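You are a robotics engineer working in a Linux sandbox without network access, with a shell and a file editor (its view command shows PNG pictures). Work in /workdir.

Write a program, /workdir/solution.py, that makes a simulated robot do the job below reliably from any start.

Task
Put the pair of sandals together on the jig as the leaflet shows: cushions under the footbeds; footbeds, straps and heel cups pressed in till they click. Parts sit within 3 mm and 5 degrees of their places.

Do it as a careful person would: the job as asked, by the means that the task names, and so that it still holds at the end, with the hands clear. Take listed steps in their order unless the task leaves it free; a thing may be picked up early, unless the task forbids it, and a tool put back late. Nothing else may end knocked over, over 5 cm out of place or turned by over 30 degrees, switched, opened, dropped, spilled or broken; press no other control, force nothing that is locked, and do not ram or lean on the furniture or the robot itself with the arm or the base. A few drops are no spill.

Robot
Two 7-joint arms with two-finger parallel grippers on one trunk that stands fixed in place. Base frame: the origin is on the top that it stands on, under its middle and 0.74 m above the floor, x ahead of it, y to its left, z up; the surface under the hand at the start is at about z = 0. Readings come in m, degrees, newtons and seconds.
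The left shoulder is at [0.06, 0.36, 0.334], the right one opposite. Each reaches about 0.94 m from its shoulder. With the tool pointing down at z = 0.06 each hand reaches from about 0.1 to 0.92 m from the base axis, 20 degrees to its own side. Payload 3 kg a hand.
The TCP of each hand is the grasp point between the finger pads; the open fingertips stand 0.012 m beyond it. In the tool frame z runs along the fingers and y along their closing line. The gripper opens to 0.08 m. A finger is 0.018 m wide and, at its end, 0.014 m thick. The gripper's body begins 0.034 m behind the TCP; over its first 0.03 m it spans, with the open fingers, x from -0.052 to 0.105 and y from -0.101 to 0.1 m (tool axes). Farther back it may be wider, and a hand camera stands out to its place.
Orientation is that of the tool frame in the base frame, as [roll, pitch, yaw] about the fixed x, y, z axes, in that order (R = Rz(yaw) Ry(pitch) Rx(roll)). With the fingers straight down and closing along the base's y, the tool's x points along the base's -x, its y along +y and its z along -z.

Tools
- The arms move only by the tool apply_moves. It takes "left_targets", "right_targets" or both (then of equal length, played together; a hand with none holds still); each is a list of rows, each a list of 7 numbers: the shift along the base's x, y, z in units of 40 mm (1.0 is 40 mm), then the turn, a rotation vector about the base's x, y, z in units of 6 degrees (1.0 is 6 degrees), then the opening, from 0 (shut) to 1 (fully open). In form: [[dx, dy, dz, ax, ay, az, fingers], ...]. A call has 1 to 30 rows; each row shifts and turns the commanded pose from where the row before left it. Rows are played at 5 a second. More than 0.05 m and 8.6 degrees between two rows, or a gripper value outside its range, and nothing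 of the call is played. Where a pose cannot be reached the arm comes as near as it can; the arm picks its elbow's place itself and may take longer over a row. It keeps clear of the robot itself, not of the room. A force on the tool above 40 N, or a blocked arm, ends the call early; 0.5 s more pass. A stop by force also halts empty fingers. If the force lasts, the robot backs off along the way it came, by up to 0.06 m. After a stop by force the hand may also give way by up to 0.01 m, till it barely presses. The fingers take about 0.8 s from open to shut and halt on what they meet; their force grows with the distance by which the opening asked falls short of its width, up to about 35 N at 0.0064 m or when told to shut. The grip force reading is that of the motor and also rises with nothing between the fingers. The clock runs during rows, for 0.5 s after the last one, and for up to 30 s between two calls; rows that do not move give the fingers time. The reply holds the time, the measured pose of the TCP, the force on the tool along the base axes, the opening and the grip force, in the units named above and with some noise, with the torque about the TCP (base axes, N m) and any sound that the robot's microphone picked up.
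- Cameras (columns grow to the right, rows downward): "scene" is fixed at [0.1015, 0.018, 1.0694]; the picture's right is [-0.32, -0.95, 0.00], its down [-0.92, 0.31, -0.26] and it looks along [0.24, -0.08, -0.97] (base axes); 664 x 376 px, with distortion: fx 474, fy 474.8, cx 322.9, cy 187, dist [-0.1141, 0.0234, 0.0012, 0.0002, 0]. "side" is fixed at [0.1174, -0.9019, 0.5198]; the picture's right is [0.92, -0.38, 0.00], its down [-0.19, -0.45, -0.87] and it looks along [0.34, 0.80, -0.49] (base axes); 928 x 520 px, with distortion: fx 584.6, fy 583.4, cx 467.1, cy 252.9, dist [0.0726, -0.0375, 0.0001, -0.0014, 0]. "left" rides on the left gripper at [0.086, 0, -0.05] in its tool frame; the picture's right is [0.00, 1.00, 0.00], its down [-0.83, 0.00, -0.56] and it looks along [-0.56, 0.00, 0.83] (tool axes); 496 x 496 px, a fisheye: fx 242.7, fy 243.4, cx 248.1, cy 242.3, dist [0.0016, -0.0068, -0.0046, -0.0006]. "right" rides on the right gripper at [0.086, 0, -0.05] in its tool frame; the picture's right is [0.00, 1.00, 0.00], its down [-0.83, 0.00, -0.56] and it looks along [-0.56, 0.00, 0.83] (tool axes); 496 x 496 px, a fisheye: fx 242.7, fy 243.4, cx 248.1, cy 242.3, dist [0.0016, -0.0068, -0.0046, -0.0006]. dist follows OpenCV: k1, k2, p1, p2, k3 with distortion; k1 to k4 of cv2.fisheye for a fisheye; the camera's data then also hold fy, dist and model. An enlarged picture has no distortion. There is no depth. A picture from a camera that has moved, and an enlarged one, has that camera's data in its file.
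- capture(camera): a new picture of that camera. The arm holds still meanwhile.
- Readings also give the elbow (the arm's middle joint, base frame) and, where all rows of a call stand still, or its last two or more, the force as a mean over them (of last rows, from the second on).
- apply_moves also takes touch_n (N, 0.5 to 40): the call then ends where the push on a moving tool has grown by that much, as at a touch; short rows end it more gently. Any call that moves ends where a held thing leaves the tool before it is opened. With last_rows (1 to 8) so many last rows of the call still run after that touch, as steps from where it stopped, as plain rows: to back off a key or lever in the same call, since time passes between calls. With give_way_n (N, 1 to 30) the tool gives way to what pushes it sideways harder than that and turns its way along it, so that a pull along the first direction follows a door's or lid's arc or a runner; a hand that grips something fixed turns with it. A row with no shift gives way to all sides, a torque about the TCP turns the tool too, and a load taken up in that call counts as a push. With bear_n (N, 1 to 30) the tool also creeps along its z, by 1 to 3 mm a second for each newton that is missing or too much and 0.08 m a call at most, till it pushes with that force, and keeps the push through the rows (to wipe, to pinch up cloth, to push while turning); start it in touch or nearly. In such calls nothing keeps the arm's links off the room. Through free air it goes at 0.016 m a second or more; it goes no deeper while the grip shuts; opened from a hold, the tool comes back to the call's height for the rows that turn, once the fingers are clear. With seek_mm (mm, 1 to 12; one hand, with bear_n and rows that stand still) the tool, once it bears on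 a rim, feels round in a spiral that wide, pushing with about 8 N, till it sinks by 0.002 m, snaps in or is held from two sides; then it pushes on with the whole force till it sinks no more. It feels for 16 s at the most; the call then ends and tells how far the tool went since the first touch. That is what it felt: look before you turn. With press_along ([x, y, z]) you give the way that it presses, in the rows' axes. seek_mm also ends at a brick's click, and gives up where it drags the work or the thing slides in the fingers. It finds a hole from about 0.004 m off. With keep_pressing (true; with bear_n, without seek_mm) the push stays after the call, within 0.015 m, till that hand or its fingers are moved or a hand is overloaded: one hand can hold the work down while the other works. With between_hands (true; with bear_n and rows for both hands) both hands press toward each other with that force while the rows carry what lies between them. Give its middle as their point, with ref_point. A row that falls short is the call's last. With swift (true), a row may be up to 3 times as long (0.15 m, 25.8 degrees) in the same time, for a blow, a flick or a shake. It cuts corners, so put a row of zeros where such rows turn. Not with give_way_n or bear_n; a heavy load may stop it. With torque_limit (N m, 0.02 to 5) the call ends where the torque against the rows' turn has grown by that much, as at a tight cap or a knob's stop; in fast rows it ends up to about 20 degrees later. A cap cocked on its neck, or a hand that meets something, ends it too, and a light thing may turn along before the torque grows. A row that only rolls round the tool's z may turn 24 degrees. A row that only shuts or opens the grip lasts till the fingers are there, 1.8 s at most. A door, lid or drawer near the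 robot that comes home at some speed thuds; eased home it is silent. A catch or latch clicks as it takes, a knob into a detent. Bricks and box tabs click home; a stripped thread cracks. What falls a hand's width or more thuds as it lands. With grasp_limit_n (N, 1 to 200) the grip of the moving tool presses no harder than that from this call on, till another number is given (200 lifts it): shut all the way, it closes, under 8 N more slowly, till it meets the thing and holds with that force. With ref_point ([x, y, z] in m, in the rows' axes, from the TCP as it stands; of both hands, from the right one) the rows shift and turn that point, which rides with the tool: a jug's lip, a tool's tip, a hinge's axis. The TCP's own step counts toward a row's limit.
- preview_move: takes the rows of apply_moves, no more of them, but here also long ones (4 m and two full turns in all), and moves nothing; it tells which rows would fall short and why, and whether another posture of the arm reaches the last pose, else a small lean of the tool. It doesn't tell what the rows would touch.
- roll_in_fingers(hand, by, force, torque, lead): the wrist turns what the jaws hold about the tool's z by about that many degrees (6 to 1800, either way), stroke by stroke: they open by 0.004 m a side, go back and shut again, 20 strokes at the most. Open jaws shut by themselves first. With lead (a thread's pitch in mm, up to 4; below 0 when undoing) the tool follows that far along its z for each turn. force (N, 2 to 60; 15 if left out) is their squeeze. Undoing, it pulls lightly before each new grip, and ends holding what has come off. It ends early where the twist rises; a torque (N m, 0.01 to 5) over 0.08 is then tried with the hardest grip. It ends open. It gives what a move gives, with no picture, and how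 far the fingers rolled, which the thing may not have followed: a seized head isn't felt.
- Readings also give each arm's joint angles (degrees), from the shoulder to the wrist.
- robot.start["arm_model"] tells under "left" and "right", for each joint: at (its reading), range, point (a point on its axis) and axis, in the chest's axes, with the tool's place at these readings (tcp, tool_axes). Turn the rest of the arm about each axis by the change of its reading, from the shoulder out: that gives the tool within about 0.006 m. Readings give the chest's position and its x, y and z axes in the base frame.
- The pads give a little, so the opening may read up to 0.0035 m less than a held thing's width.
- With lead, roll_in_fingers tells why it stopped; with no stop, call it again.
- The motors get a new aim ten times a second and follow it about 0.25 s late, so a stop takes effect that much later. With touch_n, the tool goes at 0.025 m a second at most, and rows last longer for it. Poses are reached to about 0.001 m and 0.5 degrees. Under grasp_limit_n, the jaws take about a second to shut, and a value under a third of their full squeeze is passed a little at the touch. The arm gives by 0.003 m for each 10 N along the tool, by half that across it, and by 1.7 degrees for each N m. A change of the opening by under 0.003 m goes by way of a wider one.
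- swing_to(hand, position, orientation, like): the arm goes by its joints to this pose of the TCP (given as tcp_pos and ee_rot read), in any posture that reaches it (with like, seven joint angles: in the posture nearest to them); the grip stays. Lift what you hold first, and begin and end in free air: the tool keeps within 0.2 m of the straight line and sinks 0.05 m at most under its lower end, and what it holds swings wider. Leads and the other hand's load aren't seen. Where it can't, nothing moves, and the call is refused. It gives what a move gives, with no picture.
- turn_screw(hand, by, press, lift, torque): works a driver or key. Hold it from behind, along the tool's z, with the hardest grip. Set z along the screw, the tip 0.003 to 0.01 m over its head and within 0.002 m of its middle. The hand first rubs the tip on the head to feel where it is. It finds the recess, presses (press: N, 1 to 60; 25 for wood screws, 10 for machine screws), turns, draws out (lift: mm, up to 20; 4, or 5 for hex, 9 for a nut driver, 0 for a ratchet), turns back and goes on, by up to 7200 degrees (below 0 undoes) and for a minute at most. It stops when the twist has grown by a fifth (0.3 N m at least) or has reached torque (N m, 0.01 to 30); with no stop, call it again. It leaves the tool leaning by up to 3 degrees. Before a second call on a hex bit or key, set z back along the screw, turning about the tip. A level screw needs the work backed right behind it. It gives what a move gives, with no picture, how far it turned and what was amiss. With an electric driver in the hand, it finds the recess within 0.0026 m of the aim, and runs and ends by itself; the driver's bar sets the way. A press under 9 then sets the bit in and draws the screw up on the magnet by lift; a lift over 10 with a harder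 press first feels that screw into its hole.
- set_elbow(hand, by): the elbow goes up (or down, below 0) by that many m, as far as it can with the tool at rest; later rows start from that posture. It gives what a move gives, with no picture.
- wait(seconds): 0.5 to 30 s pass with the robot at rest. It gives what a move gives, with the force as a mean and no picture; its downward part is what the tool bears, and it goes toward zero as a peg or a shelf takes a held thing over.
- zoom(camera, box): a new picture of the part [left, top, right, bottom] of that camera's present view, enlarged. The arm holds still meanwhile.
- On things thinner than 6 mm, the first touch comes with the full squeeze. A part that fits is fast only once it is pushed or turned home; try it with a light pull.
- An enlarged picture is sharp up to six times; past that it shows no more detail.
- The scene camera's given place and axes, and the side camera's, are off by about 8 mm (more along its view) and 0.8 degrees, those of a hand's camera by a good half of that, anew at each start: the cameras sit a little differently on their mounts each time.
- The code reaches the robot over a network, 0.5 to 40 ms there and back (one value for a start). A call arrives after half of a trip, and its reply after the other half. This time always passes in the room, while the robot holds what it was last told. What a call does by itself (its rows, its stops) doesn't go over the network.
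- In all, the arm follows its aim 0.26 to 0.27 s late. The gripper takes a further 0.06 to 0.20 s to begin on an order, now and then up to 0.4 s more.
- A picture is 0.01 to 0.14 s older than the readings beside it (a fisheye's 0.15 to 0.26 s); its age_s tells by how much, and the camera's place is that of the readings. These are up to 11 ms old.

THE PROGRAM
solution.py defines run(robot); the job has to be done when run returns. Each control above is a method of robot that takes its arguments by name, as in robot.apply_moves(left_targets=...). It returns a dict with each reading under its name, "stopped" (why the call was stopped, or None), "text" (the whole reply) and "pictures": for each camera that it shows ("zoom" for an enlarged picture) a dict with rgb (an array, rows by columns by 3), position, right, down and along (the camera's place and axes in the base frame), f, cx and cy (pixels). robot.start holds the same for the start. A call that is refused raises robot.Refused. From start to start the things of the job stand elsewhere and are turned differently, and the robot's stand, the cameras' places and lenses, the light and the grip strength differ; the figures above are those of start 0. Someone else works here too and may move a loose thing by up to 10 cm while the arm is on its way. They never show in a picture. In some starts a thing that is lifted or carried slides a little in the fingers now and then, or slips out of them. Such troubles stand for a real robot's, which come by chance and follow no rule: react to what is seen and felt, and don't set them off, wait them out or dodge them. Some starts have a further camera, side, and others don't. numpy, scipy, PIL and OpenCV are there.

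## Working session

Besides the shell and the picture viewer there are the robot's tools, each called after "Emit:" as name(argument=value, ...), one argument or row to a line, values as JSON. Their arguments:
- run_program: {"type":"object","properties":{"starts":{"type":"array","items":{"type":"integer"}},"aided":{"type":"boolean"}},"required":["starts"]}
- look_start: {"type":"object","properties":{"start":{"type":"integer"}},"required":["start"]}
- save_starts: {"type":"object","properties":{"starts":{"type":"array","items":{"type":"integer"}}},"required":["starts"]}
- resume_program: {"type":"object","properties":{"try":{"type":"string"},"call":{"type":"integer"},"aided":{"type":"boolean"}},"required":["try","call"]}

Start 0 reads:
time: 0.0
left_tcp_pos: [0.62, 0.1078, 0.3314]
left_ee_rot: [-180.0, 0.0, -180.0]
left_wrist_force: [0.5, -0.8, 0.0]
left_wrist_torque: [-0.01, 0.0, 0.01]
left_opening: 0.0799
left_grasp_force: 0.1
left_joint angles: [20.4, 11.5, 4.2, 103.8, -0.9, 64.8, 24.9]
left_elbow: [0.1931, 0.3058, 0.6258]
right_tcp_pos: [0.5098, -0.3406, 0.3476]
right_ee_rot: [180.0, 0.0, -180.0]
right_wrist_force: [0.5, 1.1, -0.4]
right_wrist_torque: [0.01, 0.0, 0.0]
right_opening: 0.0801
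right_grasp_force: 0.0
right_joint angles: [2.3, -17.5, 0.2, 135.2, 0.1, 62.3, 2.4]
right_elbow: [0.0448, -0.3601, 0.6581]
chest position: [-0.0001, 0.0001, 0.3342]
chest axes: [[1.0, 0.0004, 0.0], [-0.0004, 1.0, 0.0], [0.0, 0.0, 1.0]]
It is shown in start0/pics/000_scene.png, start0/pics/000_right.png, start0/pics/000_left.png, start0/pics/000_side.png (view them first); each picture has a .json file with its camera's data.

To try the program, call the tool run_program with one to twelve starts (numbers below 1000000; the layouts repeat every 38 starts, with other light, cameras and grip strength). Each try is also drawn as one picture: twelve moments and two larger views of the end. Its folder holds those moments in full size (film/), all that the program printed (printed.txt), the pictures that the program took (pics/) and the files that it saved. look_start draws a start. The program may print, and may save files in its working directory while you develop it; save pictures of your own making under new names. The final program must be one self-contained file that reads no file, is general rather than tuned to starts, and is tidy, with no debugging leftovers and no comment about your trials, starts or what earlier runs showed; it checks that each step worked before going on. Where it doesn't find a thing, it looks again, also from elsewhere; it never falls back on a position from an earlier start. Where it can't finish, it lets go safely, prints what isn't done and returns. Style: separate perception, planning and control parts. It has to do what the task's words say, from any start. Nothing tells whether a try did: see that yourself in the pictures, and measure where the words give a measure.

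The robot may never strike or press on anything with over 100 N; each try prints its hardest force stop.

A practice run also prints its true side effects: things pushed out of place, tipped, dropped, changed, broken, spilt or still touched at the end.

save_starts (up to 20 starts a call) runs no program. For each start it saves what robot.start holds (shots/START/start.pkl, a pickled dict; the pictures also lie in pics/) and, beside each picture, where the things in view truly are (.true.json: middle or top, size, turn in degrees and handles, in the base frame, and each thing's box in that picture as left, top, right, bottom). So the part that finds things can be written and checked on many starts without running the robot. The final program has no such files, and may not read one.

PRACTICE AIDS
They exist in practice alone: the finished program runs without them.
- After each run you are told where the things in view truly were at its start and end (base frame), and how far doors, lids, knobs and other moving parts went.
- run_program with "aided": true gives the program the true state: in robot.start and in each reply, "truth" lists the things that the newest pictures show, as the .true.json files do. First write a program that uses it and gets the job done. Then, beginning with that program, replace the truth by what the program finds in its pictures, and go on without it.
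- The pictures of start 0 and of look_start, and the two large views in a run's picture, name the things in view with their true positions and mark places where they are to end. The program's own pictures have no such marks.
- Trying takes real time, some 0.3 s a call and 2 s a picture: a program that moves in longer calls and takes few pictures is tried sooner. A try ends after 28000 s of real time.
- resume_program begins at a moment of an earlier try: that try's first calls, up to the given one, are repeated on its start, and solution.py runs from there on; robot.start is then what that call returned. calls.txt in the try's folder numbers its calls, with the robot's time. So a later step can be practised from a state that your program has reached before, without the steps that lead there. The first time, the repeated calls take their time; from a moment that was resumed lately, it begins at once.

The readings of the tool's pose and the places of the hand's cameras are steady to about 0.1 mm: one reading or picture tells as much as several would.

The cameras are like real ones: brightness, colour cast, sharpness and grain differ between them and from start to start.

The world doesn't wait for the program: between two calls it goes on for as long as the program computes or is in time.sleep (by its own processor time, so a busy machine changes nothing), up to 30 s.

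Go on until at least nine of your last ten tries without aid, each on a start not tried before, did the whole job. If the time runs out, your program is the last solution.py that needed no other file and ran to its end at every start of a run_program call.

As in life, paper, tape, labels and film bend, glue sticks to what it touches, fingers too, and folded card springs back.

```bash
cd /workdir; ls -laR . | head -50; cat start0/pics/*.json; nproc; free -g; python3 -V
```

```text
.:
total 16
drwxr-xr-x  4 agent agent 4096 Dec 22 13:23 .
drwxr-xr-x 22 root  root  4096 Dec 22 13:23 ..
drwxr-xr-x  2 agent agent 4096 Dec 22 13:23 pics
drwxr-xr-x  3 agent agent 4096 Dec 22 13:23 start0

./pics:
total 8
drwxr-xr-x 2 agent agent 4096 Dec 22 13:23 .
drwxr-xr-x 4 agent agent 4096 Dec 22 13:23 ..

./start0:
total 12
drwxr-xr-x 3 agent agent 4096 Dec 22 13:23 .
drwxr-xr-x 4 agent agent 4096 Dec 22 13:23 ..
drwxr-xr-x 2 agent agent 4096 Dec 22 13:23 pics

./start0/pics:
total 1788
drwxr-xr-x 2 agent agent   4096 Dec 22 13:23 .
drwxr-xr-x 3 agent agent   4096 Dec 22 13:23 ..
-rw-r--r-- 1 agent agent    274 Jan  1  1970 000_left.json
-rw-r--r-- 1 agent agent 309861 Jan  1  1970 000_left.png
-rw-r--r-- 1 agent agent    275 Jan  1  1970 000_right.json
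-rw-r--r-- 1 agent agent 344794 Jan  1  1970 000_right.png
-rw-r--r-- 1 agent agent    275 Jan  1  1970 000_scene.json
-rw-r--r-- 1 agent agent 382460 Jan  1  1970 000_scene.png
-rw-r--r-- 1 agent agent    275 Jan  1  1970 000_side.json
-rw-r--r-- 1 agent agent 758561 Jan  1  1970 000_side.png
{"position": [0.5335, 0.108, 0.3824], "right": [0.0007, 1.0, -0.0007], "down": [0.8261, -0.0002, 0.5634], "along": [0.5634, -0.0009, -0.8261], "f": 242.7, "cx": 248.1, "cy": 242.3, "fy": 243.4, "dist": [0.0016, -0.0068, -0.0046, -0.0006], "model": "fisheye", "age_s": 0.216}{"position": [0.4234, -0.3406, 0.3986], "right": [0.0007, 1.0, -0.0007], "down": [0.8263, -0.0002, 0.5632], "along": [0.5632, -0.001, -0.8263], "f": 242.7, "cx": 248.1, "cy": 242.3, "fy": 243.4, "dist": [0.0016, -0.0068, -0.0046, -0.0006], "model": "fisheye", "age_s": 0.238}{"position": [0.1015, 0.018, 1.0694], "right": [-0.3223, -0.9466, 0.0], "down": [-0.9151, 0.3115, -0.256], "along": [0.2424, -0.0825, -0.9667], "f": 474.0, "cx": 322.9, "cy": 187.0, "fy": 474.8, "dist": [-0.1141, 0.0234, 0.0012, 0.0002, 0], "model": "radial", "age_s": 0.054}{"position": [0.1174, -0.9019, 0.5198], "right": [0.923, -0.3849, 0.0], "down": [-0.1885, -0.452, -0.8719], "along": [0.3356, 0.8047, -0.4898], "f": 584.6, "cx": 467.1, "cy": 252.9, "fy": 583.4, "dist": [0.0726, -0.0375, 0.0001, -0.0014, 0], "model": "radial", "age_s": 0.04}2
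               total        used        free      shared  buff/cache   available
Mem:               3           0           3           0           0           3
Swap:              0           0           0
Python 3.13.15
```

View /workdir/start0/pics/000_scene.png

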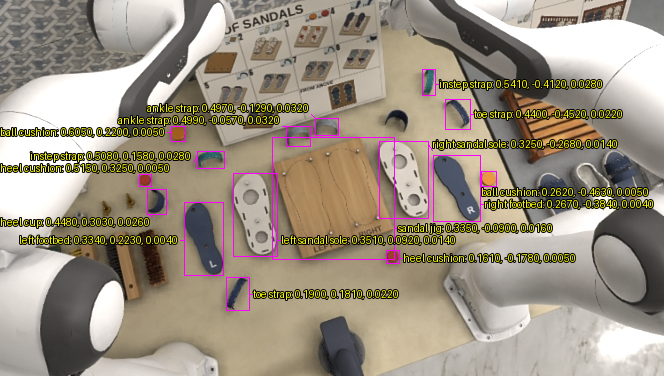

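View /workdir/start0/pics/000_right.png

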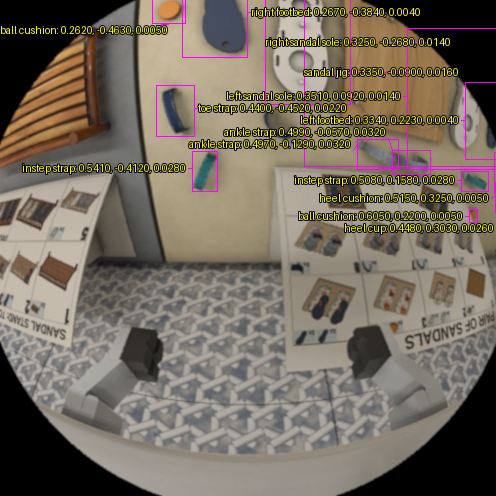

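View /workdir/start0/pics/000_left.png

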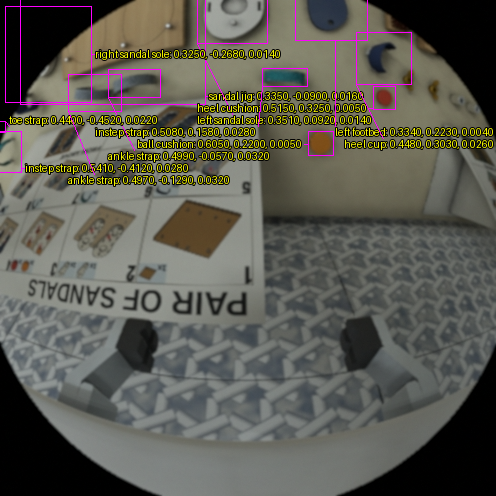

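View /workdir/start0/pics/000_side.png

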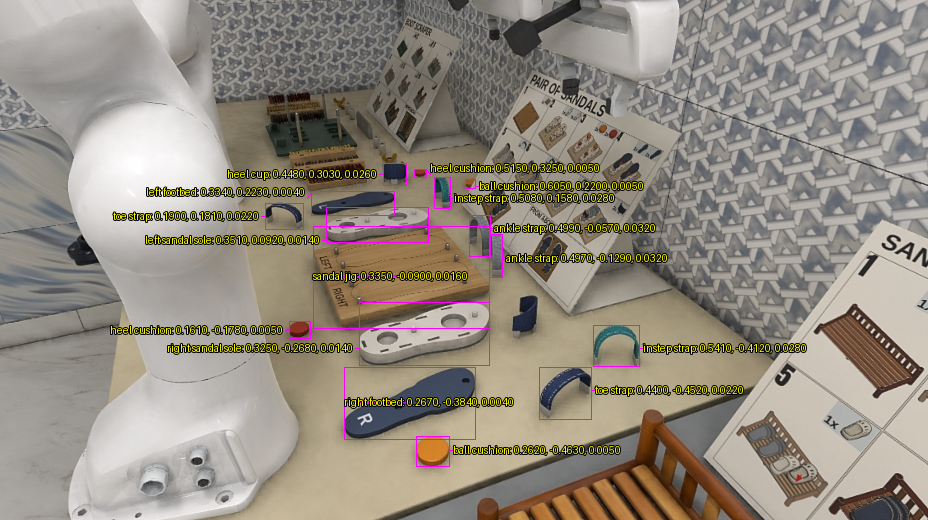

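Emit:
save_starts(
  starts=[0,1,2,3,4,5,6,7,8,9,10,11,12,13,14,15,16,17,18,19],
)

```text
shots/0: start.pkl, pics/000_scene.true.json, pics/000_right.true.json, pics/000_left.true.json, pics/000_side.true.json
shots/1: start.pkl, pics/000_scene.true.json, pics/000_right.true.json, pics/000_left.true.json, pics/000_side.true.json
shots/2: start.pkl, pics/000_scene.true.json, pics/000_right.true.json, pics/000_left.true.json, pics/000_side.true.json
shots/3: start.pkl, pics/000_scene.true.json, pics/000_right.true.json, pics/000_left.true.json, pics/000_side.true.json
shots/4: start.pkl, pics/000_scene.true.json, pics/000_right.true.json, pics/000_left.true.json, pics/000_side.true.json
shots/5: start.pkl, pics/000_scene.true.json, pics/000_right.true.json, pics/000_left.true.json, pics/000_side.true.json
shots/6: start.pkl, pics/000_scene.true.json, pics/000_right.true.json, pics/000_left.true.json, pics/000_side.true.json
shots/7: start.pkl, pics/000_scene.true.json, pics/000_right.true.json, pics/000_left.true.json, pics/000_side.true.json
shots/8: start.pkl, pics/000_scene.true.json, pics/000_right.true.json, pics/000_left.true.json, pics/000_side.true.json
shots/9: start.pkl, pics/000_scene.true.json, pics/000_right.true.json, pics/000_left.true.json, pics/000_side.true.json
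shots/10: start.pkl, pics/000_scene.true.json, pics/000_right.true.json, pics/000_left.true.json, pics/000_side.true.json
shots/11: start.pkl, pics/000_scene.true.json, pics/000_right.true.json, pics/000_left.true.json, pics/000_side.true.json
shots/12: start.pkl, pics/000_scene.true.json, pics/000_right.true.json, pics/000_left.true.json, pics/000_side.true.json
shots/13: start.pkl, pics/000_scene.true.json, pics/000_right.true.json, pics/000_left.true.json, pics/000_side.true.json
shots/14: start.pkl, pics/000_scene.true.json, pics/000_right.true.json, pics/000_left.true.json, pics/000_side.true.json
shots/15: start.pkl, pics/000_scene.true.json, pics/000_right.true.json, pics/000_left.true.json, pics/000_side.true.json
shots/16: start.pkl, pics/000_scene.true.json, pics/000_right.true.json, pics/000_left.true.json, pics/000_side.true.json
shots/17: start.pkl, pics/000_scene.true.json, pics/000_right.true.json, pics/000_left.true.json, pics/000_side.true.json
shots/18: start.pkl, pics/000_scene.true.json, pics/000_right.true.json, pics/000_left.true.json, pics/000_side.true.json
shots/19: start.pkl, pics/000_scene.true.json, pics/000_right.true.json, pics/000_left.true.json, pics/000_side.true.json
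```

```bash
cd /workdir; ls -R shots | head -40; cat shots/0/pics/*scene.true.json
```

```text
shots:
0
1
10
11
12
13
14
15
16
17
18
19
2
3
4
5
6
7
8
9

shots/0:
pics
start.pkl

shots/0/pics:
000_left.json
000_left.png
000_left.true.json
000_right.json
000_right.png
000_right.true.json
000_scene.json
000_scene.png
000_scene.true.json
000_side.json
000_side.png
000_side.true.json

{"time_s": 0.0, "things": [{"name": "sandal jig", "centre": [0.335, -0.09, 0.016], "size": [0.22, 0.236, 0.032], "yaw": -90.0, "tilt": 0, "foot_top_z": [0.0, 0.032], "box": [272, 137, 394, 259]}, {"name": "left sandal sole", "centre": [0.351, 0.092, 0.014], "size": [0.194, 0.08, 0.028], "yaw": -1.0, "tilt": 0, "foot_top_z": [0.0, 0.028], "box": [233, 173, 277, 256]}, {"name": "heel cushion", "centre": [0.515, 0.325, 0.005], "size": [0.028, 0.028, 0.009], "yaw": -83.0, "tilt": 0, "foot_top_z": [0.0, 0.009], "box": [139, 174, 151, 186]}, {"name": "ball cushion", "centre": [0.605, 0.22, 0.005], "size": [0.036, 0.036, 0.009], "yaw": -118.0, "tilt": 0, "foot_top_z": [0.0, 0.009], "box": [171, 126, 185, 141]}, {"name": "right sandal sole", "centre": [0.325, -0.268, 0.014], "size": [0.194, 0.08, 0.028], "yaw": 0.0, "tilt": 0, "foot_top_z": [0.0, 0.028], "box": [379, 141, 428, 218]}, {"name": "heel cushion", "centre": [0.161, -0.178, 0.005], "size": [0.028, 0.028, 0.009], "yaw": 100.0, "tilt": 0, "foot_top_z": [0.0, 0.009], "box": [386, 250, 399, 263]}, {"name": "ball cushion", "centre": [0.262, -0.463, 0.005], "size": [0.036, 0.036, 0.009], "yaw": 172.0, "tilt": 0, "foot_top_z": [0.0, 0.009], "box": [481, 171, 496, 186]}, {"name": "left footbed", "centre": [0.334, 0.223, 0.004], "size": [0.174, 0.062, 0.008], "yaw": 5.0, "tilt": 0, "foot_top_z": [0.0, 0.008], "box": [184, 202, 223, 275]}, {"name": "toe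 strap", "centre": [0.19, 0.181, 0.022], "size": [0.016, 0.071, 0.044], "yaw": -132.0, "tilt": 0, "foot_top_z": [0.0, 0.044], "box": [226, 277, 249, 310]}, {"name": "instep strap", "centre": [0.508, 0.158, 0.028], "size": [0.016, 0.056, 0.055], "yaw": 178.0, "tilt": 0, "foot_top_z": [0.0, 0.056], "box": [197, 151, 224, 168]}, {"name": "ankle strap", "centre": [0.499, -0.057, 0.032], "size": [0.016, 0.054, 0.064], "yaw": 4.0, "tilt": 0, "foot_top_z": [0.0, 0.065], "box": [286, 126, 310, 146]}, {"name": "heel cup", "centre": [0.448, 0.303, 0.026], "size": [0.029, 0.052, 0.051], "yaw": 69.0, "tilt": 0, "foot_top_z": [0.0, 0.051], "box": [147, 189, 166, 214]}, {"name": "right footbed", "centre": [0.267, -0.384, 0.004], "size": [0.174, 0.062, 0.008], "yaw": 6.0, "tilt": 0, "foot_top_z": [0.0, 0.008], "box": [433, 155, 480, 221]}, {"name": "toe strap", "centre": [0.44, -0.452, 0.022], "size": [0.016, 0.071, 0.044], "yaw": 104.0, "tilt": 0, "foot_top_z": [0.0, 0.044], "box": [445, 99, 470, 129]}, {"name": "instep strap", "centre": [0.541, -0.412, 0.028], "size": [0.016, 0.056, 0.055], "yaw": -115.0, "tilt": 0, "foot_top_z": [0.0, 0.056], "box": [422, 69, 435, 95]}, {"name": "ankle strap", "centre": [0.497, -0.129, 0.032], "size": [0.016, 0.054, 0.064], "yaw": -19.0, "tilt": 0, "foot_top_z": [0.0, 0.065], "box": [315, 118, 338, 135]}]}
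```

Emit:
save_starts(
  starts=[20,21,22,23,24,25,26,27,28,29,30,31,32,33,34,35,36,37],
)

```text
shots/20: start.pkl, pics/000_scene.true.json, pics/000_right.true.json, pics/000_left.true.json, pics/000_side.true.json
shots/21: start.pkl, pics/000_scene.true.json, pics/000_right.true.json, pics/000_left.true.json, pics/000_side.true.json
shots/22: start.pkl, pics/000_scene.true.json, pics/000_right.true.json, pics/000_left.true.json, pics/000_side.true.json
shots/23: start.pkl, pics/000_scene.true.json, pics/000_right.true.json, pics/000_left.true.json, pics/000_side.true.json
shots/24: start.pkl, pics/000_scene.true.json, pics/000_right.true.json, pics/000_left.true.json, pics/000_side.true.json
shots/25: start.pkl, pics/000_scene.true.json, pics/000_right.true.json, pics/000_left.true.json, pics/000_side.true.json
shots/26: start.pkl, pics/000_scene.true.json, pics/000_right.true.json, pics/000_left.true.json, pics/000_side.true.json
shots/27: start.pkl, pics/000_scene.true.json, pics/000_right.true.json, pics/000_left.true.json, pics/000_side.true.json
shots/28: start.pkl, pics/000_scene.true.json, pics/000_right.true.json, pics/000_left.true.json, pics/000_side.true.json
shots/29: start.pkl, pics/000_scene.true.json, pics/000_right.true.json, pics/000_left.true.json, pics/000_side.true.json
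shots/30: start.pkl, pics/000_scene.true.json, pics/000_right.true.json, pics/000_left.true.json, pics/000_side.true.json
shots/31: start.pkl, pics/000_scene.true.json, pics/000_right.true.json, pics/000_left.true.json, pics/000_side.true.json
shots/32: start.pkl, pics/000_scene.true.json, pics/000_right.true.json, pics/000_left.true.json, pics/000_side.true.json
shots/33: start.pkl, pics/000_scene.true.json, pics/000_right.true.json, pics/000_left.true.json, pics/000_side.true.json
shots/34: start.pkl, pics/000_scene.true.json, pics/000_right.true.json, pics/000_left.true.json, pics/000_side.true.json
shots/35: start.pkl, pics/000_scene.true.json, pics/000_right.true.json, pics/000_left.true.json, pics/000_side.true.json
shots/36: start.pkl, pics/000_scene.true.json, pics/000_right.true.json, pics/000_left.true.json, pics/000_side.true.json
shots/37: start.pkl, pics/000_scene.true.json, pics/000_right.true.json, pics/000_left.true.json, pics/000_side.true.json
```

```bash
cd /workdir; python3 -c "
import pickle
s=pickle.load(open('shots/0/start.pkl','rb'))
for k,v in s.items():
    if k=='pictures':
        for c,p in v.items(): print(c,{a:(b if a!='rgb' else b.shape) for a,b in p.items()})
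    else: print(k,repr(v))
"; pip list 2>/dev/null
```

```text
stopped None
text 'time: 0.0\nleft_tcp_pos: [0.62, 0.1078, 0.3314]\nleft_ee_rot: [-180.0, 0.0, -180.0]\nleft_wrist_force: [0.5, -0.8, 0.0]\nleft_wrist_torque: [-0.01, 0.0, 0.01]\nleft_opening: 0.0799\nleft_grasp_force: 0.1\nleft_joint angles: [20.4, 11.5, 4.2, 103.8, -0.9, 64.8, 24.9]\nleft_elbow: [0.1931, 0.3058, 0.6258]\nright_tcp_pos: [0.5098, -0.3406, 0.3476]\nright_ee_rot: [180.0, 0.0, -180.0]\nright_wrist_force: [0.5, 1.1, -0.4]\nright_wrist_torque: [0.01, 0.0, 0.0]\nright_opening: 0.0801\nright_grasp_force: 0.0\nright_joint angles: [2.3, -17.5, 0.2, 135.2, 0.1, 62.3, 2.4]\nright_elbow: [0.0448, -0.3601, 0.6581]\nchest position: [-0.0001, 0.0001, 0.3342]\nchest axes: [[1.0, 0.0004, 0.0], [-0.0004, 1.0, 0.0], [0.0, 0.0, 1.0]]'
time 0.0
left_tcp_pos [0.62, 0.1078, 0.3314]
left_ee_rot [-180.0, 0.0, -180.0]
left_wrist_force [0.5, -0.8, 0.0]
left_wrist_torque [-0.01, 0.0, 0.01]
left_opening 0.0799
left_grasp_force 0.1
left_joint angles [20.4, 11.5, 4.2, 103.8, -0.9, 64.8, 24.9]
left_elbow [0.1931, 0.3058, 0.6258]
right_tcp_pos [0.5098, -0.3406, 0.3476]
right_ee_rot [180.0, 0.0, -180.0]
right_wrist_force [0.5, 1.1, -0.4]
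right_wrist_torque [0.01, 0.0, 0.0]
right_opening 0.0801
right_grasp_force 0.0
right_joint angles [2.3, -17.5, 0.2, 135.2, 0.1, 62.3, 2.4]
right_elbow [0.0448, -0.3601, 0.6581]
chest position [-0.0001, 0.0001, 0.3342]
chest axes [[1.0, 0.0004, 0.0], [-0.0004, 1.0, 0.0], [0.0, 0.0, 1.0]]
scene {'position': array([0.1015, 0.018 , 1.0694]), 'right': array([-0.3223, -0.9466,  0.    ]), 'down': array([-0.9151,  0.3115, -0.256 ]), 'along': array([ 0.2424, -0.0825, -0.9667]), 'f': 474.0, 'cx': 322.9, 'cy': 187.0, 'fy': 474.8, 'dist': array([-0.1141,  0.0234,  0.0012,  0.0002,  0.    ]), 'model': 'radial', 'age_s': 0.054, 'rgb': (376, 664, 3)}
right {'position': array([ 0.4234, -0.3406,  0.3986]), 'right': array([ 7.e-04,  1.e+00, -7.e-04]), 'down': array([ 8.263e-01, -2.000e-04,  5.632e-01]), 'along': array([ 0.5632, -0.001 , -0.8263]), 'f': 242.7, 'cx': 248.1, 'cy': 242.3, 'fy': 243.4, 'dist': array([ 0.0016, -0.0068, -0.0046, -0.0006]), 'model': 'fisheye', 'age_s': 0.238, 'rgb': (496, 496, 3)}
left {'position': array([0.5335, 0.108 , 0.3824]), 'right': array([ 7.e-04,  1.e+00, -7.e-04]), 'down': array([ 8.261e-01, -2.000e-04,  5.634e-01]), 'along': array([ 0.5634, -0.0009, -0.8261]), 'f': 242.7, 'cx': 248.1, 'cy': 242.3, 'fy': 243.4, 'dist': array([ 0.0016, -0.0068, -0.0046, -0.0006]), 'model': 'fisheye', 'age_s': 0.216, 'rgb': (496, 496, 3)}
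side {'position': array([ 0.1174, -0.9019,  0.5198]), 'right': array([ 0.923 , -0.3849,  0.    ]), 'down': array([-0.1885, -0.452 , -0.8719]), 'along': array([ 0.3356,  0.8047, -0.4898]), 'f': 584.6, 'cx': 467.1, 'cy': 252.9, 'fy': 583.4, 'dist': array([ 0.0726, -0.0375,  0.0001, -0.0014,  0.    ]), 'model': 'radial', 'age_s': 0.04, 'rgb': (520, 928, 3)}
arm_model {'left': {'at': [20.39, 11.47, 4.17, 103.77, -0.92, 64.79, 24.87], 'range': [[-164.0, 164.0], [-99.0, 99.0], [-164.0, 164.0], [6.0, 174.0], [-164.0, 164.0], [-33.0, 179.0], [-209.0, 119.0]], 'point': [[0.06, 0.36, 0.0], [0.06, 0.36, 0.0], [0.1189, 0.3381, 0.3097], [0.1924, 0.3044, 0.2934], [0.54, 0.1447, 0.2044], [0.54, 0.1447, 0.2044], [0.6199, 0.1077, 0.0974]], 'axis': [[0.0, 0.0, -1.0], [0.3484, 0.9374, 0.0], [-0.1864, 0.0693, -0.98], [0.4143, 0.91, -0.0145], [-0.8208, 0.3805, 0.426], [0.4206, 0.9073, 0.0], [0.0, 0.0, 1.0]], 'slides': [False, False, False, False, False, False, False], 'tcp': [0.6199, 0.1077, -0.0026], 'tool_axes': [[-1.0, 0.0, 0.0], [0.0, 1.0, 0.0], [0.0, 0.0, -1.0]]}, 'right': {'at': [2.29, -17.48, 0.16, 135.19, 0.05, 62.29, 2.4], 'range': [[-164.0, 164.0], [-99.0, 99.0], [-164.0, 164.0], [6.0, 174.0], [-164.0, 164.0], [-33.0, 179.0], [-209.0, 119.0]], 'point': [[0.06, -0.36, 0.0], [0.06, -0.36, 0.0], [-0.0349, -0.3638, 0.3014], [0.0438, -0.3604, 0.3262], [0.4217, -0.3444, 0.2207], [0.4217, -0.3444, 0.2207], [0.5097, -0.3406, 0.1137]], 'axis': [[0.0, 0.0, 1.0], [-0.04, 0.9992, 0.0], [-0.3002, -0.012, 0.9538], [-0.0427, 0.9991, -0.0008], [0.8845, 0.0374, -0.465], [-0.0423, 0.9991, 0.0], [0.0, 0.0, -1.0]], 'slides': [False, False, False, False, False, False, False], 'tcp': [0.5097, -0.3407, 0.0137], 'tool_axes': [[-1.0, -0.0004, 0.0], [-0.0004, 1.0, 0.0], [0.0, 0.0, -1.0]]}}
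```

View /workdir/pics/m1.png

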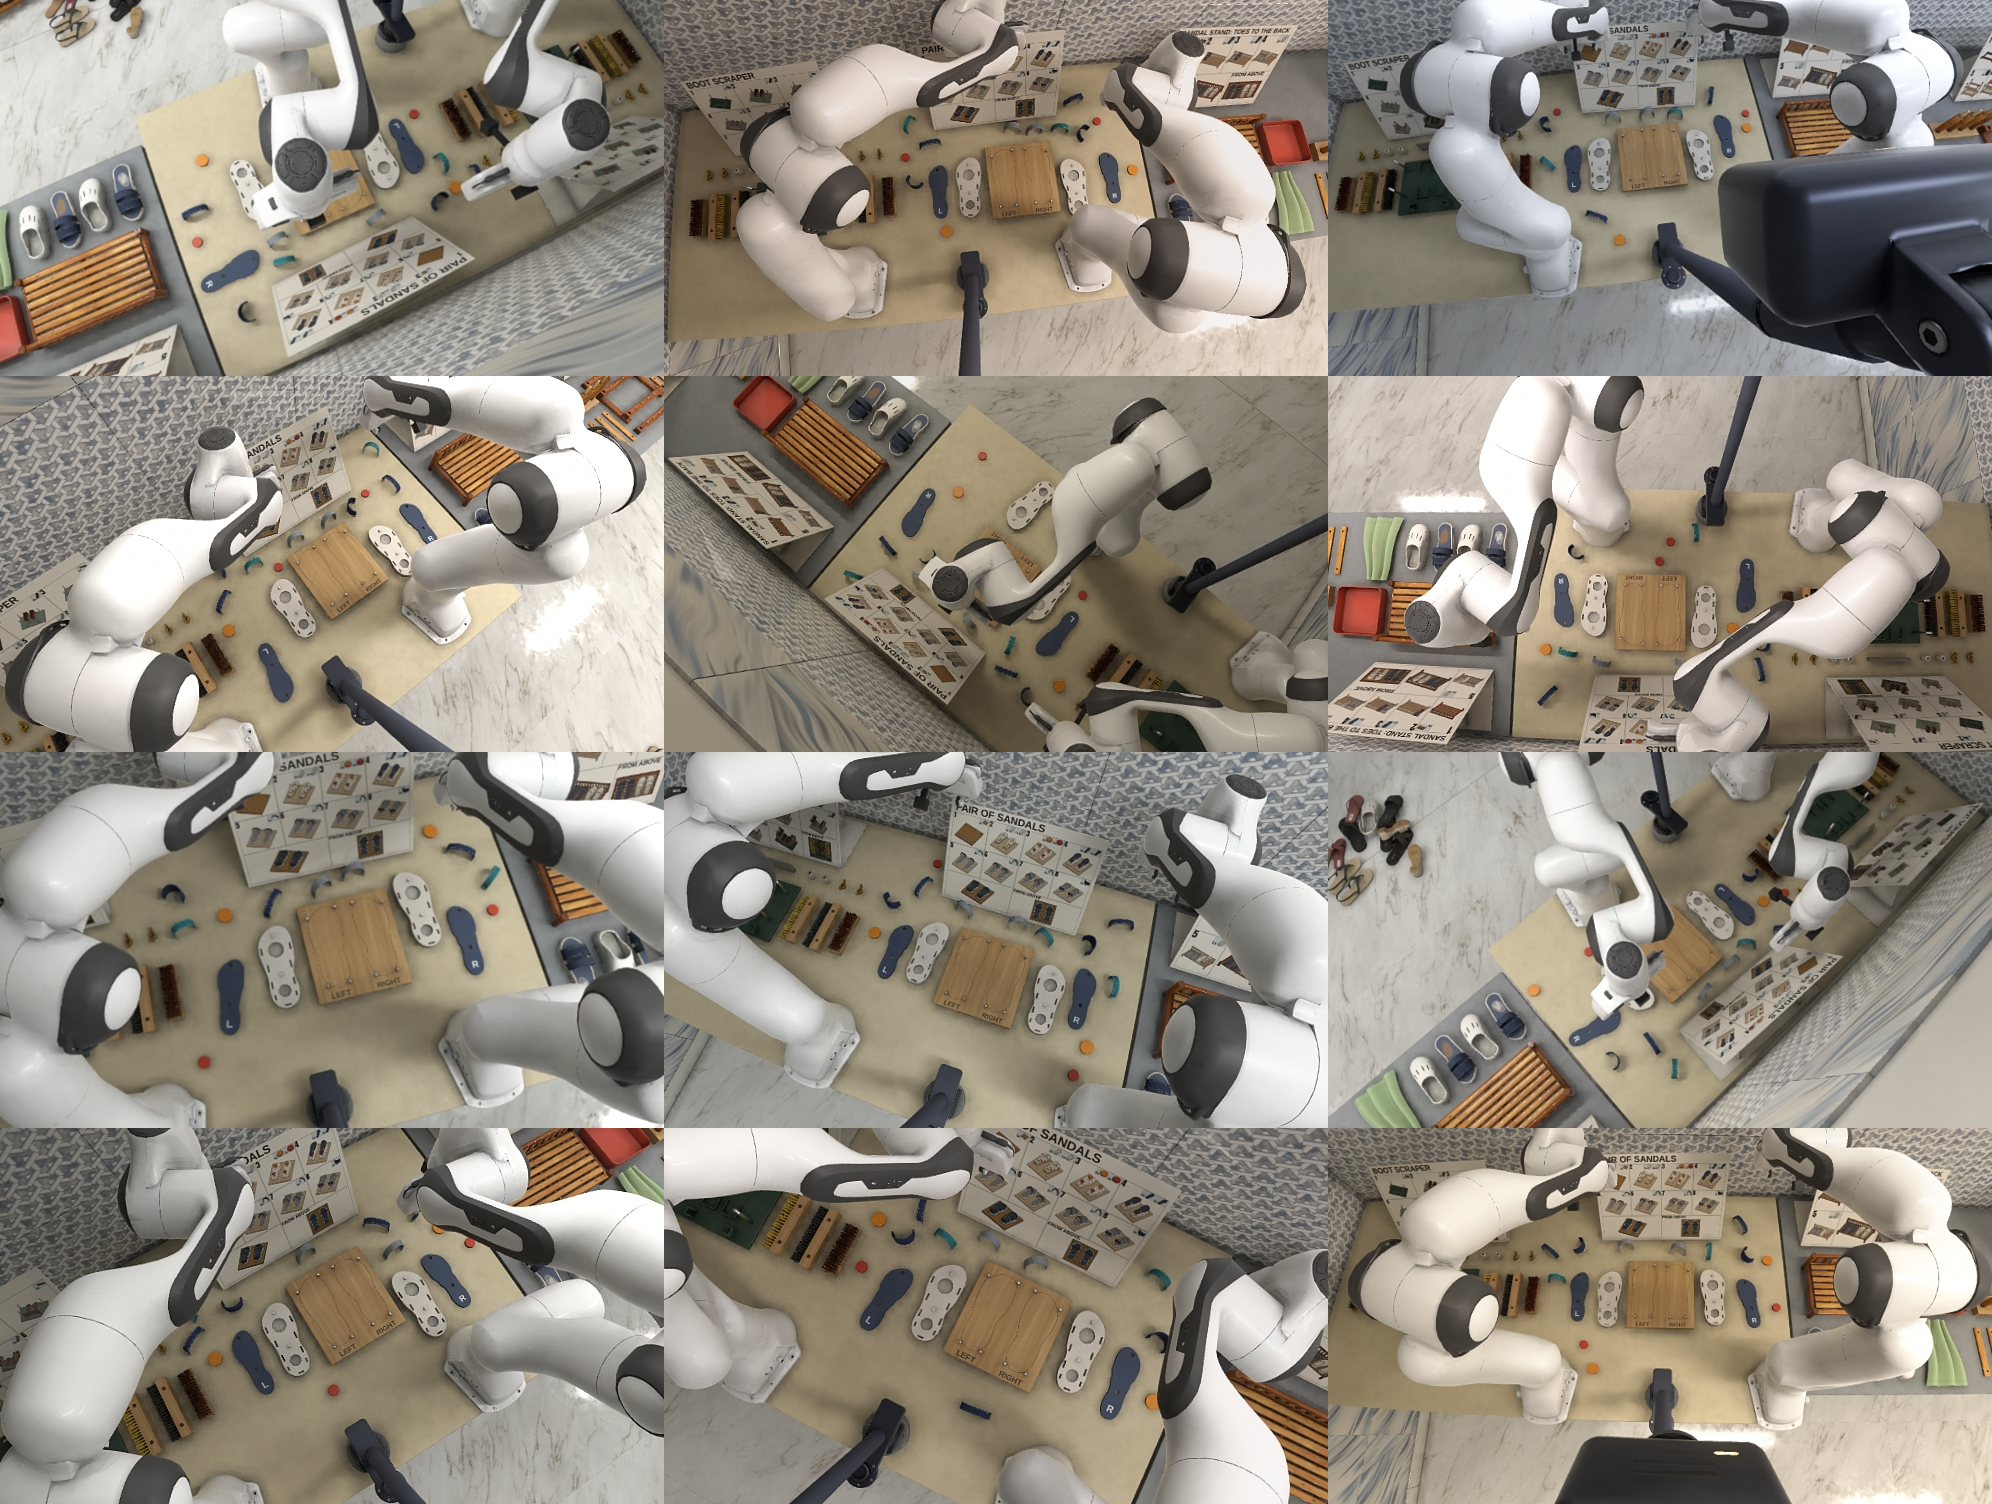

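```bash
cd /workdir; cat > dev/truth.py <<'E'
import json,glob,pickle,numpy as np
def truth(s):
    out=[]
    for f in sorted(glob.glob(f'/workdir/shots/{s}/pics/*.true.json')):
        for t in json.load(open(f))['things']:
            if not any(o['name']==t['name'] and o['centre']==t['centre'] for o in out): out.append(t)
    return out
if __name__=='__main__':
    names={}
    for s in range(38):
        T=truth(s)
        st=pickle.load(open(f'/workdir/shots/{s}/start.pkl','rb'))
        j=[t for t in T if t['name']=='sandal jig']
        print(s,len(T),j[0]['centre'] if j else None,j[0]['yaw'] if j else None,list(st['pictures']),st['pictures']['scene']['position'],st['pictures']['scene']['f'],st['pictures']['left']['f'],st['left_tcp_pos'],st['right_tcp_pos'],st['chest position'],st['arm_model']['left']['point'][0])
        for t in T: names.setdefault(t['name'],[]).append(t)
    for n,L in names.items():
        c=np.array([t['centre'] for t in L]);print(n,len(L),c.min(0),c.max(0),set(tuple(t['size']) for t in L),set(t['tilt'] for t in L),set(k for t in L for k in t))
        if 'sole' in n or 'footbed' in n or 'ankle' in n: print([t['yaw'] for t in L])
E
python3 dev/truth.py
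```

```text
0 16 [0.335, -0.09, 0.016] -90.0 ['scene', 'right', 'left', 'side'] [0.1015 0.018  1.0694] 474.0 242.7 [0.62, 0.1078, 0.3314] [0.5098, -0.3406, 0.3476] [-0.0001, 0.0001, 0.3342] [0.06, 0.36, 0.0]
1 16 [0.335, -0.39, 0.016] -90.0 ['scene', 'right', 'left', 'side'] [ 0.5965 -0.5005  1.0552] 392.7 242.7 [0.5519, -0.094, 0.3144] [0.4417, -0.4649, 0.2857] [-0.0001, 0.0001, 0.334] [0.06, 0.36, 0.0]
2 16 [0.285, -0.19, 0.016] -90.0 ['scene', 'right', 'left', 'side'] [ 0.0638 -0.0446  1.0676] 335.0 242.7 [0.5644, -0.0969, 0.2959] [0.4084, -0.4786, 0.2529] [-0.0001, 0.0, 0.334] [0.06, 0.36, 0.0]
3 16 [0.335, 0.01, 0.016] -90.0 ['scene', 'right', 'left', 'side'] [-0.1413  0.0954  1.0528] 327.6 242.7 [0.6286, 0.2048, 0.2425] [0.5575, -0.2071, 0.3103] [-0.0001, 0.0001, 0.3341] [0.06, 0.36, 0.0]
4 16 [0.285, -0.19, 0.016] -90.0 ['scene', 'right', 'left', 'side'] [0.0208 0.0616 1.0497] 356.3 242.7 [0.4839, -0.0344, 0.2513] [0.4639, -0.4825, 0.3073] [0.0, -0.0, 0.3339] [0.06, 0.36, 0.0]
5 16 [0.335, -0.49, 0.016] -90.0 ['scene', 'right', 'left', 'side'] [ 0.4772 -0.3899  1.4778] 467.3 242.7 [0.5505, -0.1011, 0.2914] [0.4486, -0.5003, 0.3149] [0.0002, -0.0, 0.334] [0.06, 0.36, 0.0]
6 16 [0.335, -0.19, 0.016] -90.0 ['scene', 'right', 'left', 'side'] [ 0.3616 -0.1852  1.1647] 364.7 242.7 [0.5908, -0.0875, 0.3053] [0.3766, -0.5515, 0.3275] [0.0001, 0.0, 0.3339] [0.06, 0.36, 0.0]
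7 16 [0.335, -0.14, 0.016] -90.0 ['scene', 'right', 'left', 'side'] [0.0752 0.004  1.0797] 474.0 242.7 [0.6477, 0.0382, 0.2805] [0.4836, -0.4098, 0.3049] [-0.0, -0.0, 0.334] [0.06, 0.36, 0.0]
8 16 [0.335, 0.01, 0.016] -90.0 ['scene', 'right', 'left', 'side'] [ 0.0261 -0.1104  1.0127] 380.8 242.7 [0.6201, 0.2167, 0.3425] [0.5909, -0.3526, 0.3114] [-0.0002, -0.0, 0.3339] [0.06, 0.36, 0.0]
9 16 [0.335, -0.29, 0.016] -90.0 ['scene', 'right', 'left', 'side'] [ 0.6148 -0.6131  1.4054] 467.7 242.7 [0.5559, -0.0661, 0.2689] [0.3934, -0.492, 0.2827] [-0.0, 0.0001, 0.3341] [0.06, 0.36, 0.0]
10 16 [0.335, -0.14, 0.016] -90.0 ['scene', 'right', 'left', 'side'] [0.1159 0.0557 1.0503] 423.8 242.7 [0.5572, 0.0529, 0.3214] [0.3853, -0.3829, 0.2598] [0.0001, -0.0, 0.334] [0.06, 0.36, 0.0]
11 16 [0.335, -0.14, 0.016] -90.0 ['scene', 'right', 'left', 'side'] [ 0.179  -0.141   1.0948] 474.0 242.7 [0.5545, 0.077, 0.2558] [0.4755, -0.4706, 0.3078] [0.0001, 0.0, 0.334] [0.06, 0.36, 0.0]
12 16 [0.335, 0.01, 0.016] -90.0 ['scene', 'right', 'left', 'side'] [-0.078   0.0098  1.099 ] 350.2 242.7 [0.518, 0.2274, 0.3128] [0.5827, -0.3308, 0.3198] [-0.0001, -0.0002, 0.3339] [0.06, 0.36, 0.0]
13 16 [0.335, -0.09, 0.016] -90.0 ['scene', 'right', 'left', 'side'] [ 0.0706 -0.0268  1.135 ] 361.0 242.7 [0.5498, 0.1574, 0.338] [0.4535, -0.2901, 0.3403] [0.0002, -0.0, 0.3341] [0.06, 0.36, 0.0]
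14 16 [0.335, -0.39, 0.016] -90.0 ['scene', 'right', 'left', 'side'] [ 0.5881 -0.5275  1.0821] 372.2 242.7 [0.5973, -0.0481, 0.2927] [0.3622, -0.5422, 0.3201] [-0.0001, -0.0001, 0.334] [0.06, 0.36, 0.0]
15 16 [0.335, 0.01, 0.016] -90.0 ['scene', 'right', 'left', 'side'] [-0.0554 -0.1114  1.0523] 474.0 242.7 [0.5361, 0.2508, 0.3113] [0.5079, -0.2647, 0.3164] [0.0001, -0.0001, 0.334] [0.06, 0.36, 0.0]
16 16 [0.335, -0.19, 0.016] -90.0 ['scene', 'right', 'left', 'side'] [0.362  0.0441 1.1212] 380.7 242.7 [0.5842, -0.0924, 0.2747] [0.3501, -0.4608, 0.3277] [0.0001, -0.0, 0.334] [0.06, 0.36, 0.0]
17 16 [0.335, 0.01, 0.016] -90.0 ['scene', 'right', 'left', 'side'] [ 0.055  -0.029   1.1164] 474.0 242.7 [0.5248, 0.1948, 0.2538] [0.5563, -0.2188, 0.2998] [0.0001, 0.0001, 0.334] [0.06, 0.36, 0.0]
18 16 [0.269, -0.226, 0.016] -89.0 ['scene', 'right', 'left', 'side'] [ 0.5914 -0.4597  1.4593] 474.0 242.7 [0.5533, -0.0184, 0.2509] [0.3474, -0.4843, 0.3433] [0.0001, -0.0, 0.334] [0.06, 0.36, 0.0]
19 16 [0.335, -0.39, 0.016] -90.0 ['scene', 'right', 'left', 'side'] [ 0.2836 -0.2313  1.1357] 373.4 242.7 [0.553, -0.0877, 0.2831] [0.1927, -0.7583, 0.2466] [-0.0001, -0.0001, 0.3341] [0.06, 0.36, 0.0]
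20 16 [0.335, -0.39, 0.016] -90.0 ['scene', 'right', 'left', 'side'] [ 0.2825 -0.3332  1.5152] 439.5 242.7 [0.5552, -0.0711, 0.3414] [0.4329, -0.462, 0.2435] [-0.0, 0.0001, 0.334] [0.06, 0.36, 0.0]
21 16 [0.335, -0.29, 0.016] -90.0 ['scene', 'right', 'left', 'side'] [ 0.4203 -0.7285  1.3794] 411.7 242.7 [0.556, -0.0579, 0.3521] [0.3288, -0.4756, 0.3265] [0.0001, -0.0001, 0.334] [0.06, 0.36, 0.0]
22 16 [0.335, -0.04, 0.016] -90.0 ['scene', 'right', 'left', 'side'] [-0.0552 -0.0178  1.0097] 464.5 242.7 [0.5503, 0.1027, 0.2538] [0.5196, -0.2952, 0.2924] [0.0001, 0.0001, 0.3341] [0.06, 0.36, 0.0]
23 16 [0.335, -0.14, 0.016] -90.0 ['scene', 'right', 'left', 'side'] [0.2354 0.0073 1.4432] 474.0 242.7 [0.5448, 0.003, 0.2844] [0.4652, -0.5132, 0.32] [-0.0001, -0.0, 0.3341] [0.06, 0.36, 0.0]
24 16 [0.335, 0.01, 0.016] -90.0 ['scene', 'right', 'left', 'side'] [ 0.1755 -0.6596  0.7901] 474.0 242.7 [0.4919, 0.1694, 0.3269] [0.55, -0.1823, 0.2908] [-0.0001, 0.0001, 0.3339] [0.06, 0.36, 0.0]
25 16 [0.285, -0.24, 0.016] -90.0 ['scene', 'right', 'left', 'side'] [0.1448 0.0647 1.4982] 474.0 242.7 [0.5571, -0.0206, 0.3086] [0.3692, -0.5396, 0.3209] [-0.0003, 0.0, 0.3341] [0.06, 0.36, 0.0]
26 16 [0.335, -0.19, 0.016] -90.0 ['scene', 'right', 'left', 'side'] [ 0.0609 -0.1474  1.0254] 474.0 242.7 [0.5553, 0.008, 0.3205] [0.4448, -0.5035, 0.3125] [-0.0, 0.0001, 0.334] [0.06, 0.36, 0.0]
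27 16 [0.335, 0.01, 0.016] -90.0 ['scene', 'right', 'left', 'side'] [0.1007 0.0588 1.0345] 474.0 242.7 [0.5324, 0.2959, 0.3285] [0.4663, -0.2161, 0.3405] [0.0001, -0.0001, 0.334] [0.06, 0.36, 0.0]
28 16 [0.335, -0.29, 0.016] -90.0 ['scene', 'right', 'left', 'side'] [ 0.2037 -0.0744  1.0921] 343.1 242.7 [0.6512, -0.0272, 0.2725] [0.4747, -0.5026, 0.3339] [-0.0, -0.0001, 0.3342] [0.06, 0.36, 0.0]
29 16 [0.335, -0.04, 0.016] -90.0 ['scene', 'right', 'left', 'side'] [1.0810e-01 6.0000e-04 1.0264e+00] 474.0 242.7 [0.6555, 0.2165, 0.277] [0.5866, -0.3474, 0.2434] [-0.0001, 0.0002, 0.334] [0.06, 0.36, 0.0]
30 16 [0.285, -0.04, 0.016] -90.0 ['scene', 'right', 'left', 'side'] [0.076  0.0815 1.0541] 474.0 242.7 [0.5043, 0.098, 0.3387] [0.4685, -0.2664, 0.2836] [0.0001, 0.0002, 0.334] [0.06, 0.36, 0.0]
31 16 [0.335, -0.19, 0.016] -90.0 ['scene', 'right', 'left', 'side'] [ 0.4007 -0.6233  1.361 ] 456.4 242.7 [0.5408, -0.0228, 0.3367] [0.3321, -0.4115, 0.3257] [0.0, 0.0002, 0.3341] [0.06, 0.36, 0.0]
32 16 [0.335, 0.01, 0.016] -90.0 ['scene', 'right', 'left', 'side'] [0.0236 0.0804 1.0855] 368.5 242.7 [0.634, 0.2806, 0.2817] [0.4581, -0.2517, 0.2992] [0.0001, -0.0001, 0.3341] [0.06, 0.36, 0.0]
33 16 [0.335, -0.49, 0.016] -90.0 ['scene', 'right', 'left', 'side'] [ 0.3863 -0.7393  1.0531] 331.5 242.7 [0.5148, -0.0915, 0.3209] [0.0691, -0.7797, 0.3247] [0.0002, 0.0001, 0.3341] [0.06, 0.36, 0.0]
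34 16 [0.335, 0.01, 0.016] -90.0 ['scene', 'right', 'left', 'side'] [-0.0451 -0.0194  1.0655] 292.1 242.7 [0.5215, 0.3203, 0.2985] [0.6289, -0.2184, 0.3392] [0.0001, -0.0, 0.3339] [0.06, 0.36, 0.0]
35 16 [0.335, -0.19, 0.016] -90.0 ['scene', 'right', 'left', 'side'] [-2.0000e-04 -1.3280e-01  1.1204e+00] 398.2 242.7 [0.5444, -0.0545, 0.3219] [0.4003, -0.5394, 0.3145] [0.0, 0.0001, 0.3341] [0.06, 0.36, 0.0]
36 16 [0.27, -0.391, 0.016] -1.0 ['scene', 'right', 'left', 'side'] [ 0.2364 -0.0946  1.0771] 413.0 242.7 [0.6177, -0.0524, 0.2506] [0.4461, -0.5307, 0.3532] [-0.0, 0.0001, 0.3341] [0.06, 0.36, 0.0]
37 16 [0.335, -0.29, 0.016] -90.0 ['scene', 'right', 'left', 'side'] [ 0.5745 -0.4949  1.4692] 449.1 242.7 [0.5579, -0.0477, 0.3446] [0.3874, -0.4795, 0.3088] [-0.0002, 0.0, 0.3339] [0.06, 0.36, 0.0]
sandal jig 38 [ 0.269 -0.49   0.016] [0.335 0.01  0.016] {(0.22, 0.236, 0.032)} {0} {'size', 'box', 'name', 'tilt', 'centre', 'yaw', 'foot_top_z'}
left sandal sole 38 [ 0.136 -0.318  0.014] [0.367 0.191 0.014] {(0.194, 0.08, 0.028)} {0} {'size', 'box', 'name', 'tilt', 'centre', 'yaw', 'foot_top_z'}
[-1.0, -1.0, -3.0, -2.0, -1.0, -3.0, -2.0, 0.0, -1.0, 0.0, -5.0, 1.0, 0.0, 1.0, 0.0, 0.0, -105.0, 2.0, 0.0, 0.0, 4.0, 0.0, 2.0, 0.0, 0.0, -2.0, -3.0, 2.0, -6.0, -2.0, -2.0, 2.0, -4.0, 0.0, 0.0, -1.0, 2.0, 4.0]
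heel cushion 76 [ 0.033 -0.788  0.005] [0.645 0.335 0.005] {(0.028, 0.028, 0.009)} {0} {'size', 'box', 'name', 'tilt', 'centre', 'yaw', 'foot_top_z'}
ball cushion 76 [ 0.025 -0.746  0.005] [0.605 0.383 0.005] {(0.036, 0.036, 0.009)} {0} {'size', 'box', 'name', 'tilt', 'centre', 'yaw', 'foot_top_z'}
right sandal sole 38 [ 0.078 -0.673  0.014] [ 0.399 -0.158  0.014] {(0.194, 0.08, 0.028)} {0} {'size', 'box', 'name', 'tilt', 'centre', 'yaw', 'foot_top_z'}
[0.0, 5.0, 0.0, 1.0, -2.0, -7.0, -4.0, 3.0, 0.0, 4.0, 0.0, 4.0, 2.0, 0.0, 3.0, 0.0, -3.0, 0.0, 1.0, 2.0, -11.0, 3.0, 4.0, -3.0, 0.0, -2.0, 0.0, -4.0, -5.0, -1.0, -179.0, -4.0, 1.0, 0.0, 0.0, 1.0, 0.0, 2.0]
left footbed 38 [ 0.135 -0.214  0.004] [0.371 0.296 0.004] {(0.174, 0.062, 0.008)} {0} {'size', 'box', 'name', 'tilt', 'centre', 'yaw', 'foot_top_z'}
[5.0, 0.0, 0.0, 0.0, 172.0, -2.0, -3.0, -12.0, 0.0, 0.0, 1.0, -8.0, 1.0, 2.0, -18.0, 12.0, 9.0, 0.0, 109.0, 6.0, 2.0, -1.0, -5.0, -1.0, 0.0, -13.0, -178.0, 0.0, 2.0, -3.0, 2.0, -21.0, 0.0, -9.0, 1.0, -4.0, 0.0, 0.0]
toe strap 76 [ 0.062 -0.875  0.022] [0.663 0.401 0.022] {(0.016, 0.071, 0.044)} {0} {'size', 'box', 'name', 'tilt', 'centre', 'yaw', 'foot_top_z'}
instep strap 76 [ 0.077 -0.864  0.008] [0.645 0.426 0.028] {(0.016, 0.056, 0.055)} {0, 90} {'size', 'box', 'name', 'tilt', 'centre', 'yaw', 'foot_top_z'}
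ankle strap 76 [ 0.393 -0.657  0.032] [0.51  0.172 0.032] {(0.016, 0.054, 0.064)} {0} {'size', 'box', 'name', 'tilt', 'centre', 'yaw', 'foot_top_z'}
[4.0, -19.0, 13.0, 8.0, -9.0, 3.0, 7.0, 15.0, -3.0, 7.0, -12.0, 13.0, 0.0, -16.0, 25.0, 3.0, -19.0, 9.0, -7.0, 12.0, 7.0, 1.0, -5.0, 27.0, 10.0, -6.0, -5.0, 18.0, -3.0, 16.0, 10.0, 0.0, 10.0, 3.0, -9.0, -9.0, -22.0, 20.0, 0.0, 11.0, 0.0, 7.0, -3.0, 0.0, -12.0, -23.0, -5.0, -1.0, -11.0, 1.0, 0.0, -16.0, 13.0, 1.0, 19.0, -15.0, 2.0, -4.0, 12.0, -1.0, -7.0, -16.0, -3.0, 3.0, 17.0, -3.0, -4.0, -17.0, 0.0, 8.0, -25.0, -20.0, -38.0, 26.0, -13.0, 11.0]
heel cup 38 [ 0.07  -0.316  0.026] [0.624 0.395 0.026] {(0.029, 0.052, 0.051)} {0} {'size', 'box', 'name', 'tilt', 'centre', 'yaw', 'foot_top_z'}
right footbed 38 [ 0.107 -0.804  0.004] [ 0.465 -0.226  0.004] {(0.174, 0.062, 0.008)} {0} {'size', 'box', 'name', 'tilt', 'centre', 'yaw', 'foot_top_z'}
[6.0, 95.0, 0.0, 1.0, -5.0, 9.0, 8.0, -1.0, 0.0, 77.0, 5.0, 2.0, 10.0, -2.0, 12.0, -4.0, 4.0, 0.0, -4.0, 29.0, -25.0, 1.0, -174.0, 5.0, -13.0, 4.0, -31.0, -1.0, -174.0, 2.0, 179.0, 2.0, 0.0, 0.0, 0.0, 0.0, 14.0, -93.0]
```

```bash
cd /workdir; cat > solution.py <<'E'
import numpy as np, cv2
def run(robot):
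    print([m for m in dir(robot) if not m.startswith('__')])
    print(robot.start.get('truth'))
    r=robot.apply_moves(left_targets=[[-0.5,1,0.3,0,0,0,1]]*10,right_targets=[[-0.3,-0.5,0.3,0,0,0,1]]*10)
    print(r['text']); print(list(r.keys())); print(list(r['pictures']))
    for cam,box in [('scene',[180,0,400,150]),('side',[460,70,690,320]),('scene',[260,130,440,270]),('side',[330,280,510,400]),('side',[490,280,650,430]),('side',[300,200,510,330])]:
        r=robot.zoom(camera=cam,box=box)
        print(r['text']); p=r['pictures']['zoom']; print({k:(v if k!='rgb' else v.shape) for k,v in p.items()})
E
```

```text
(no output)
```

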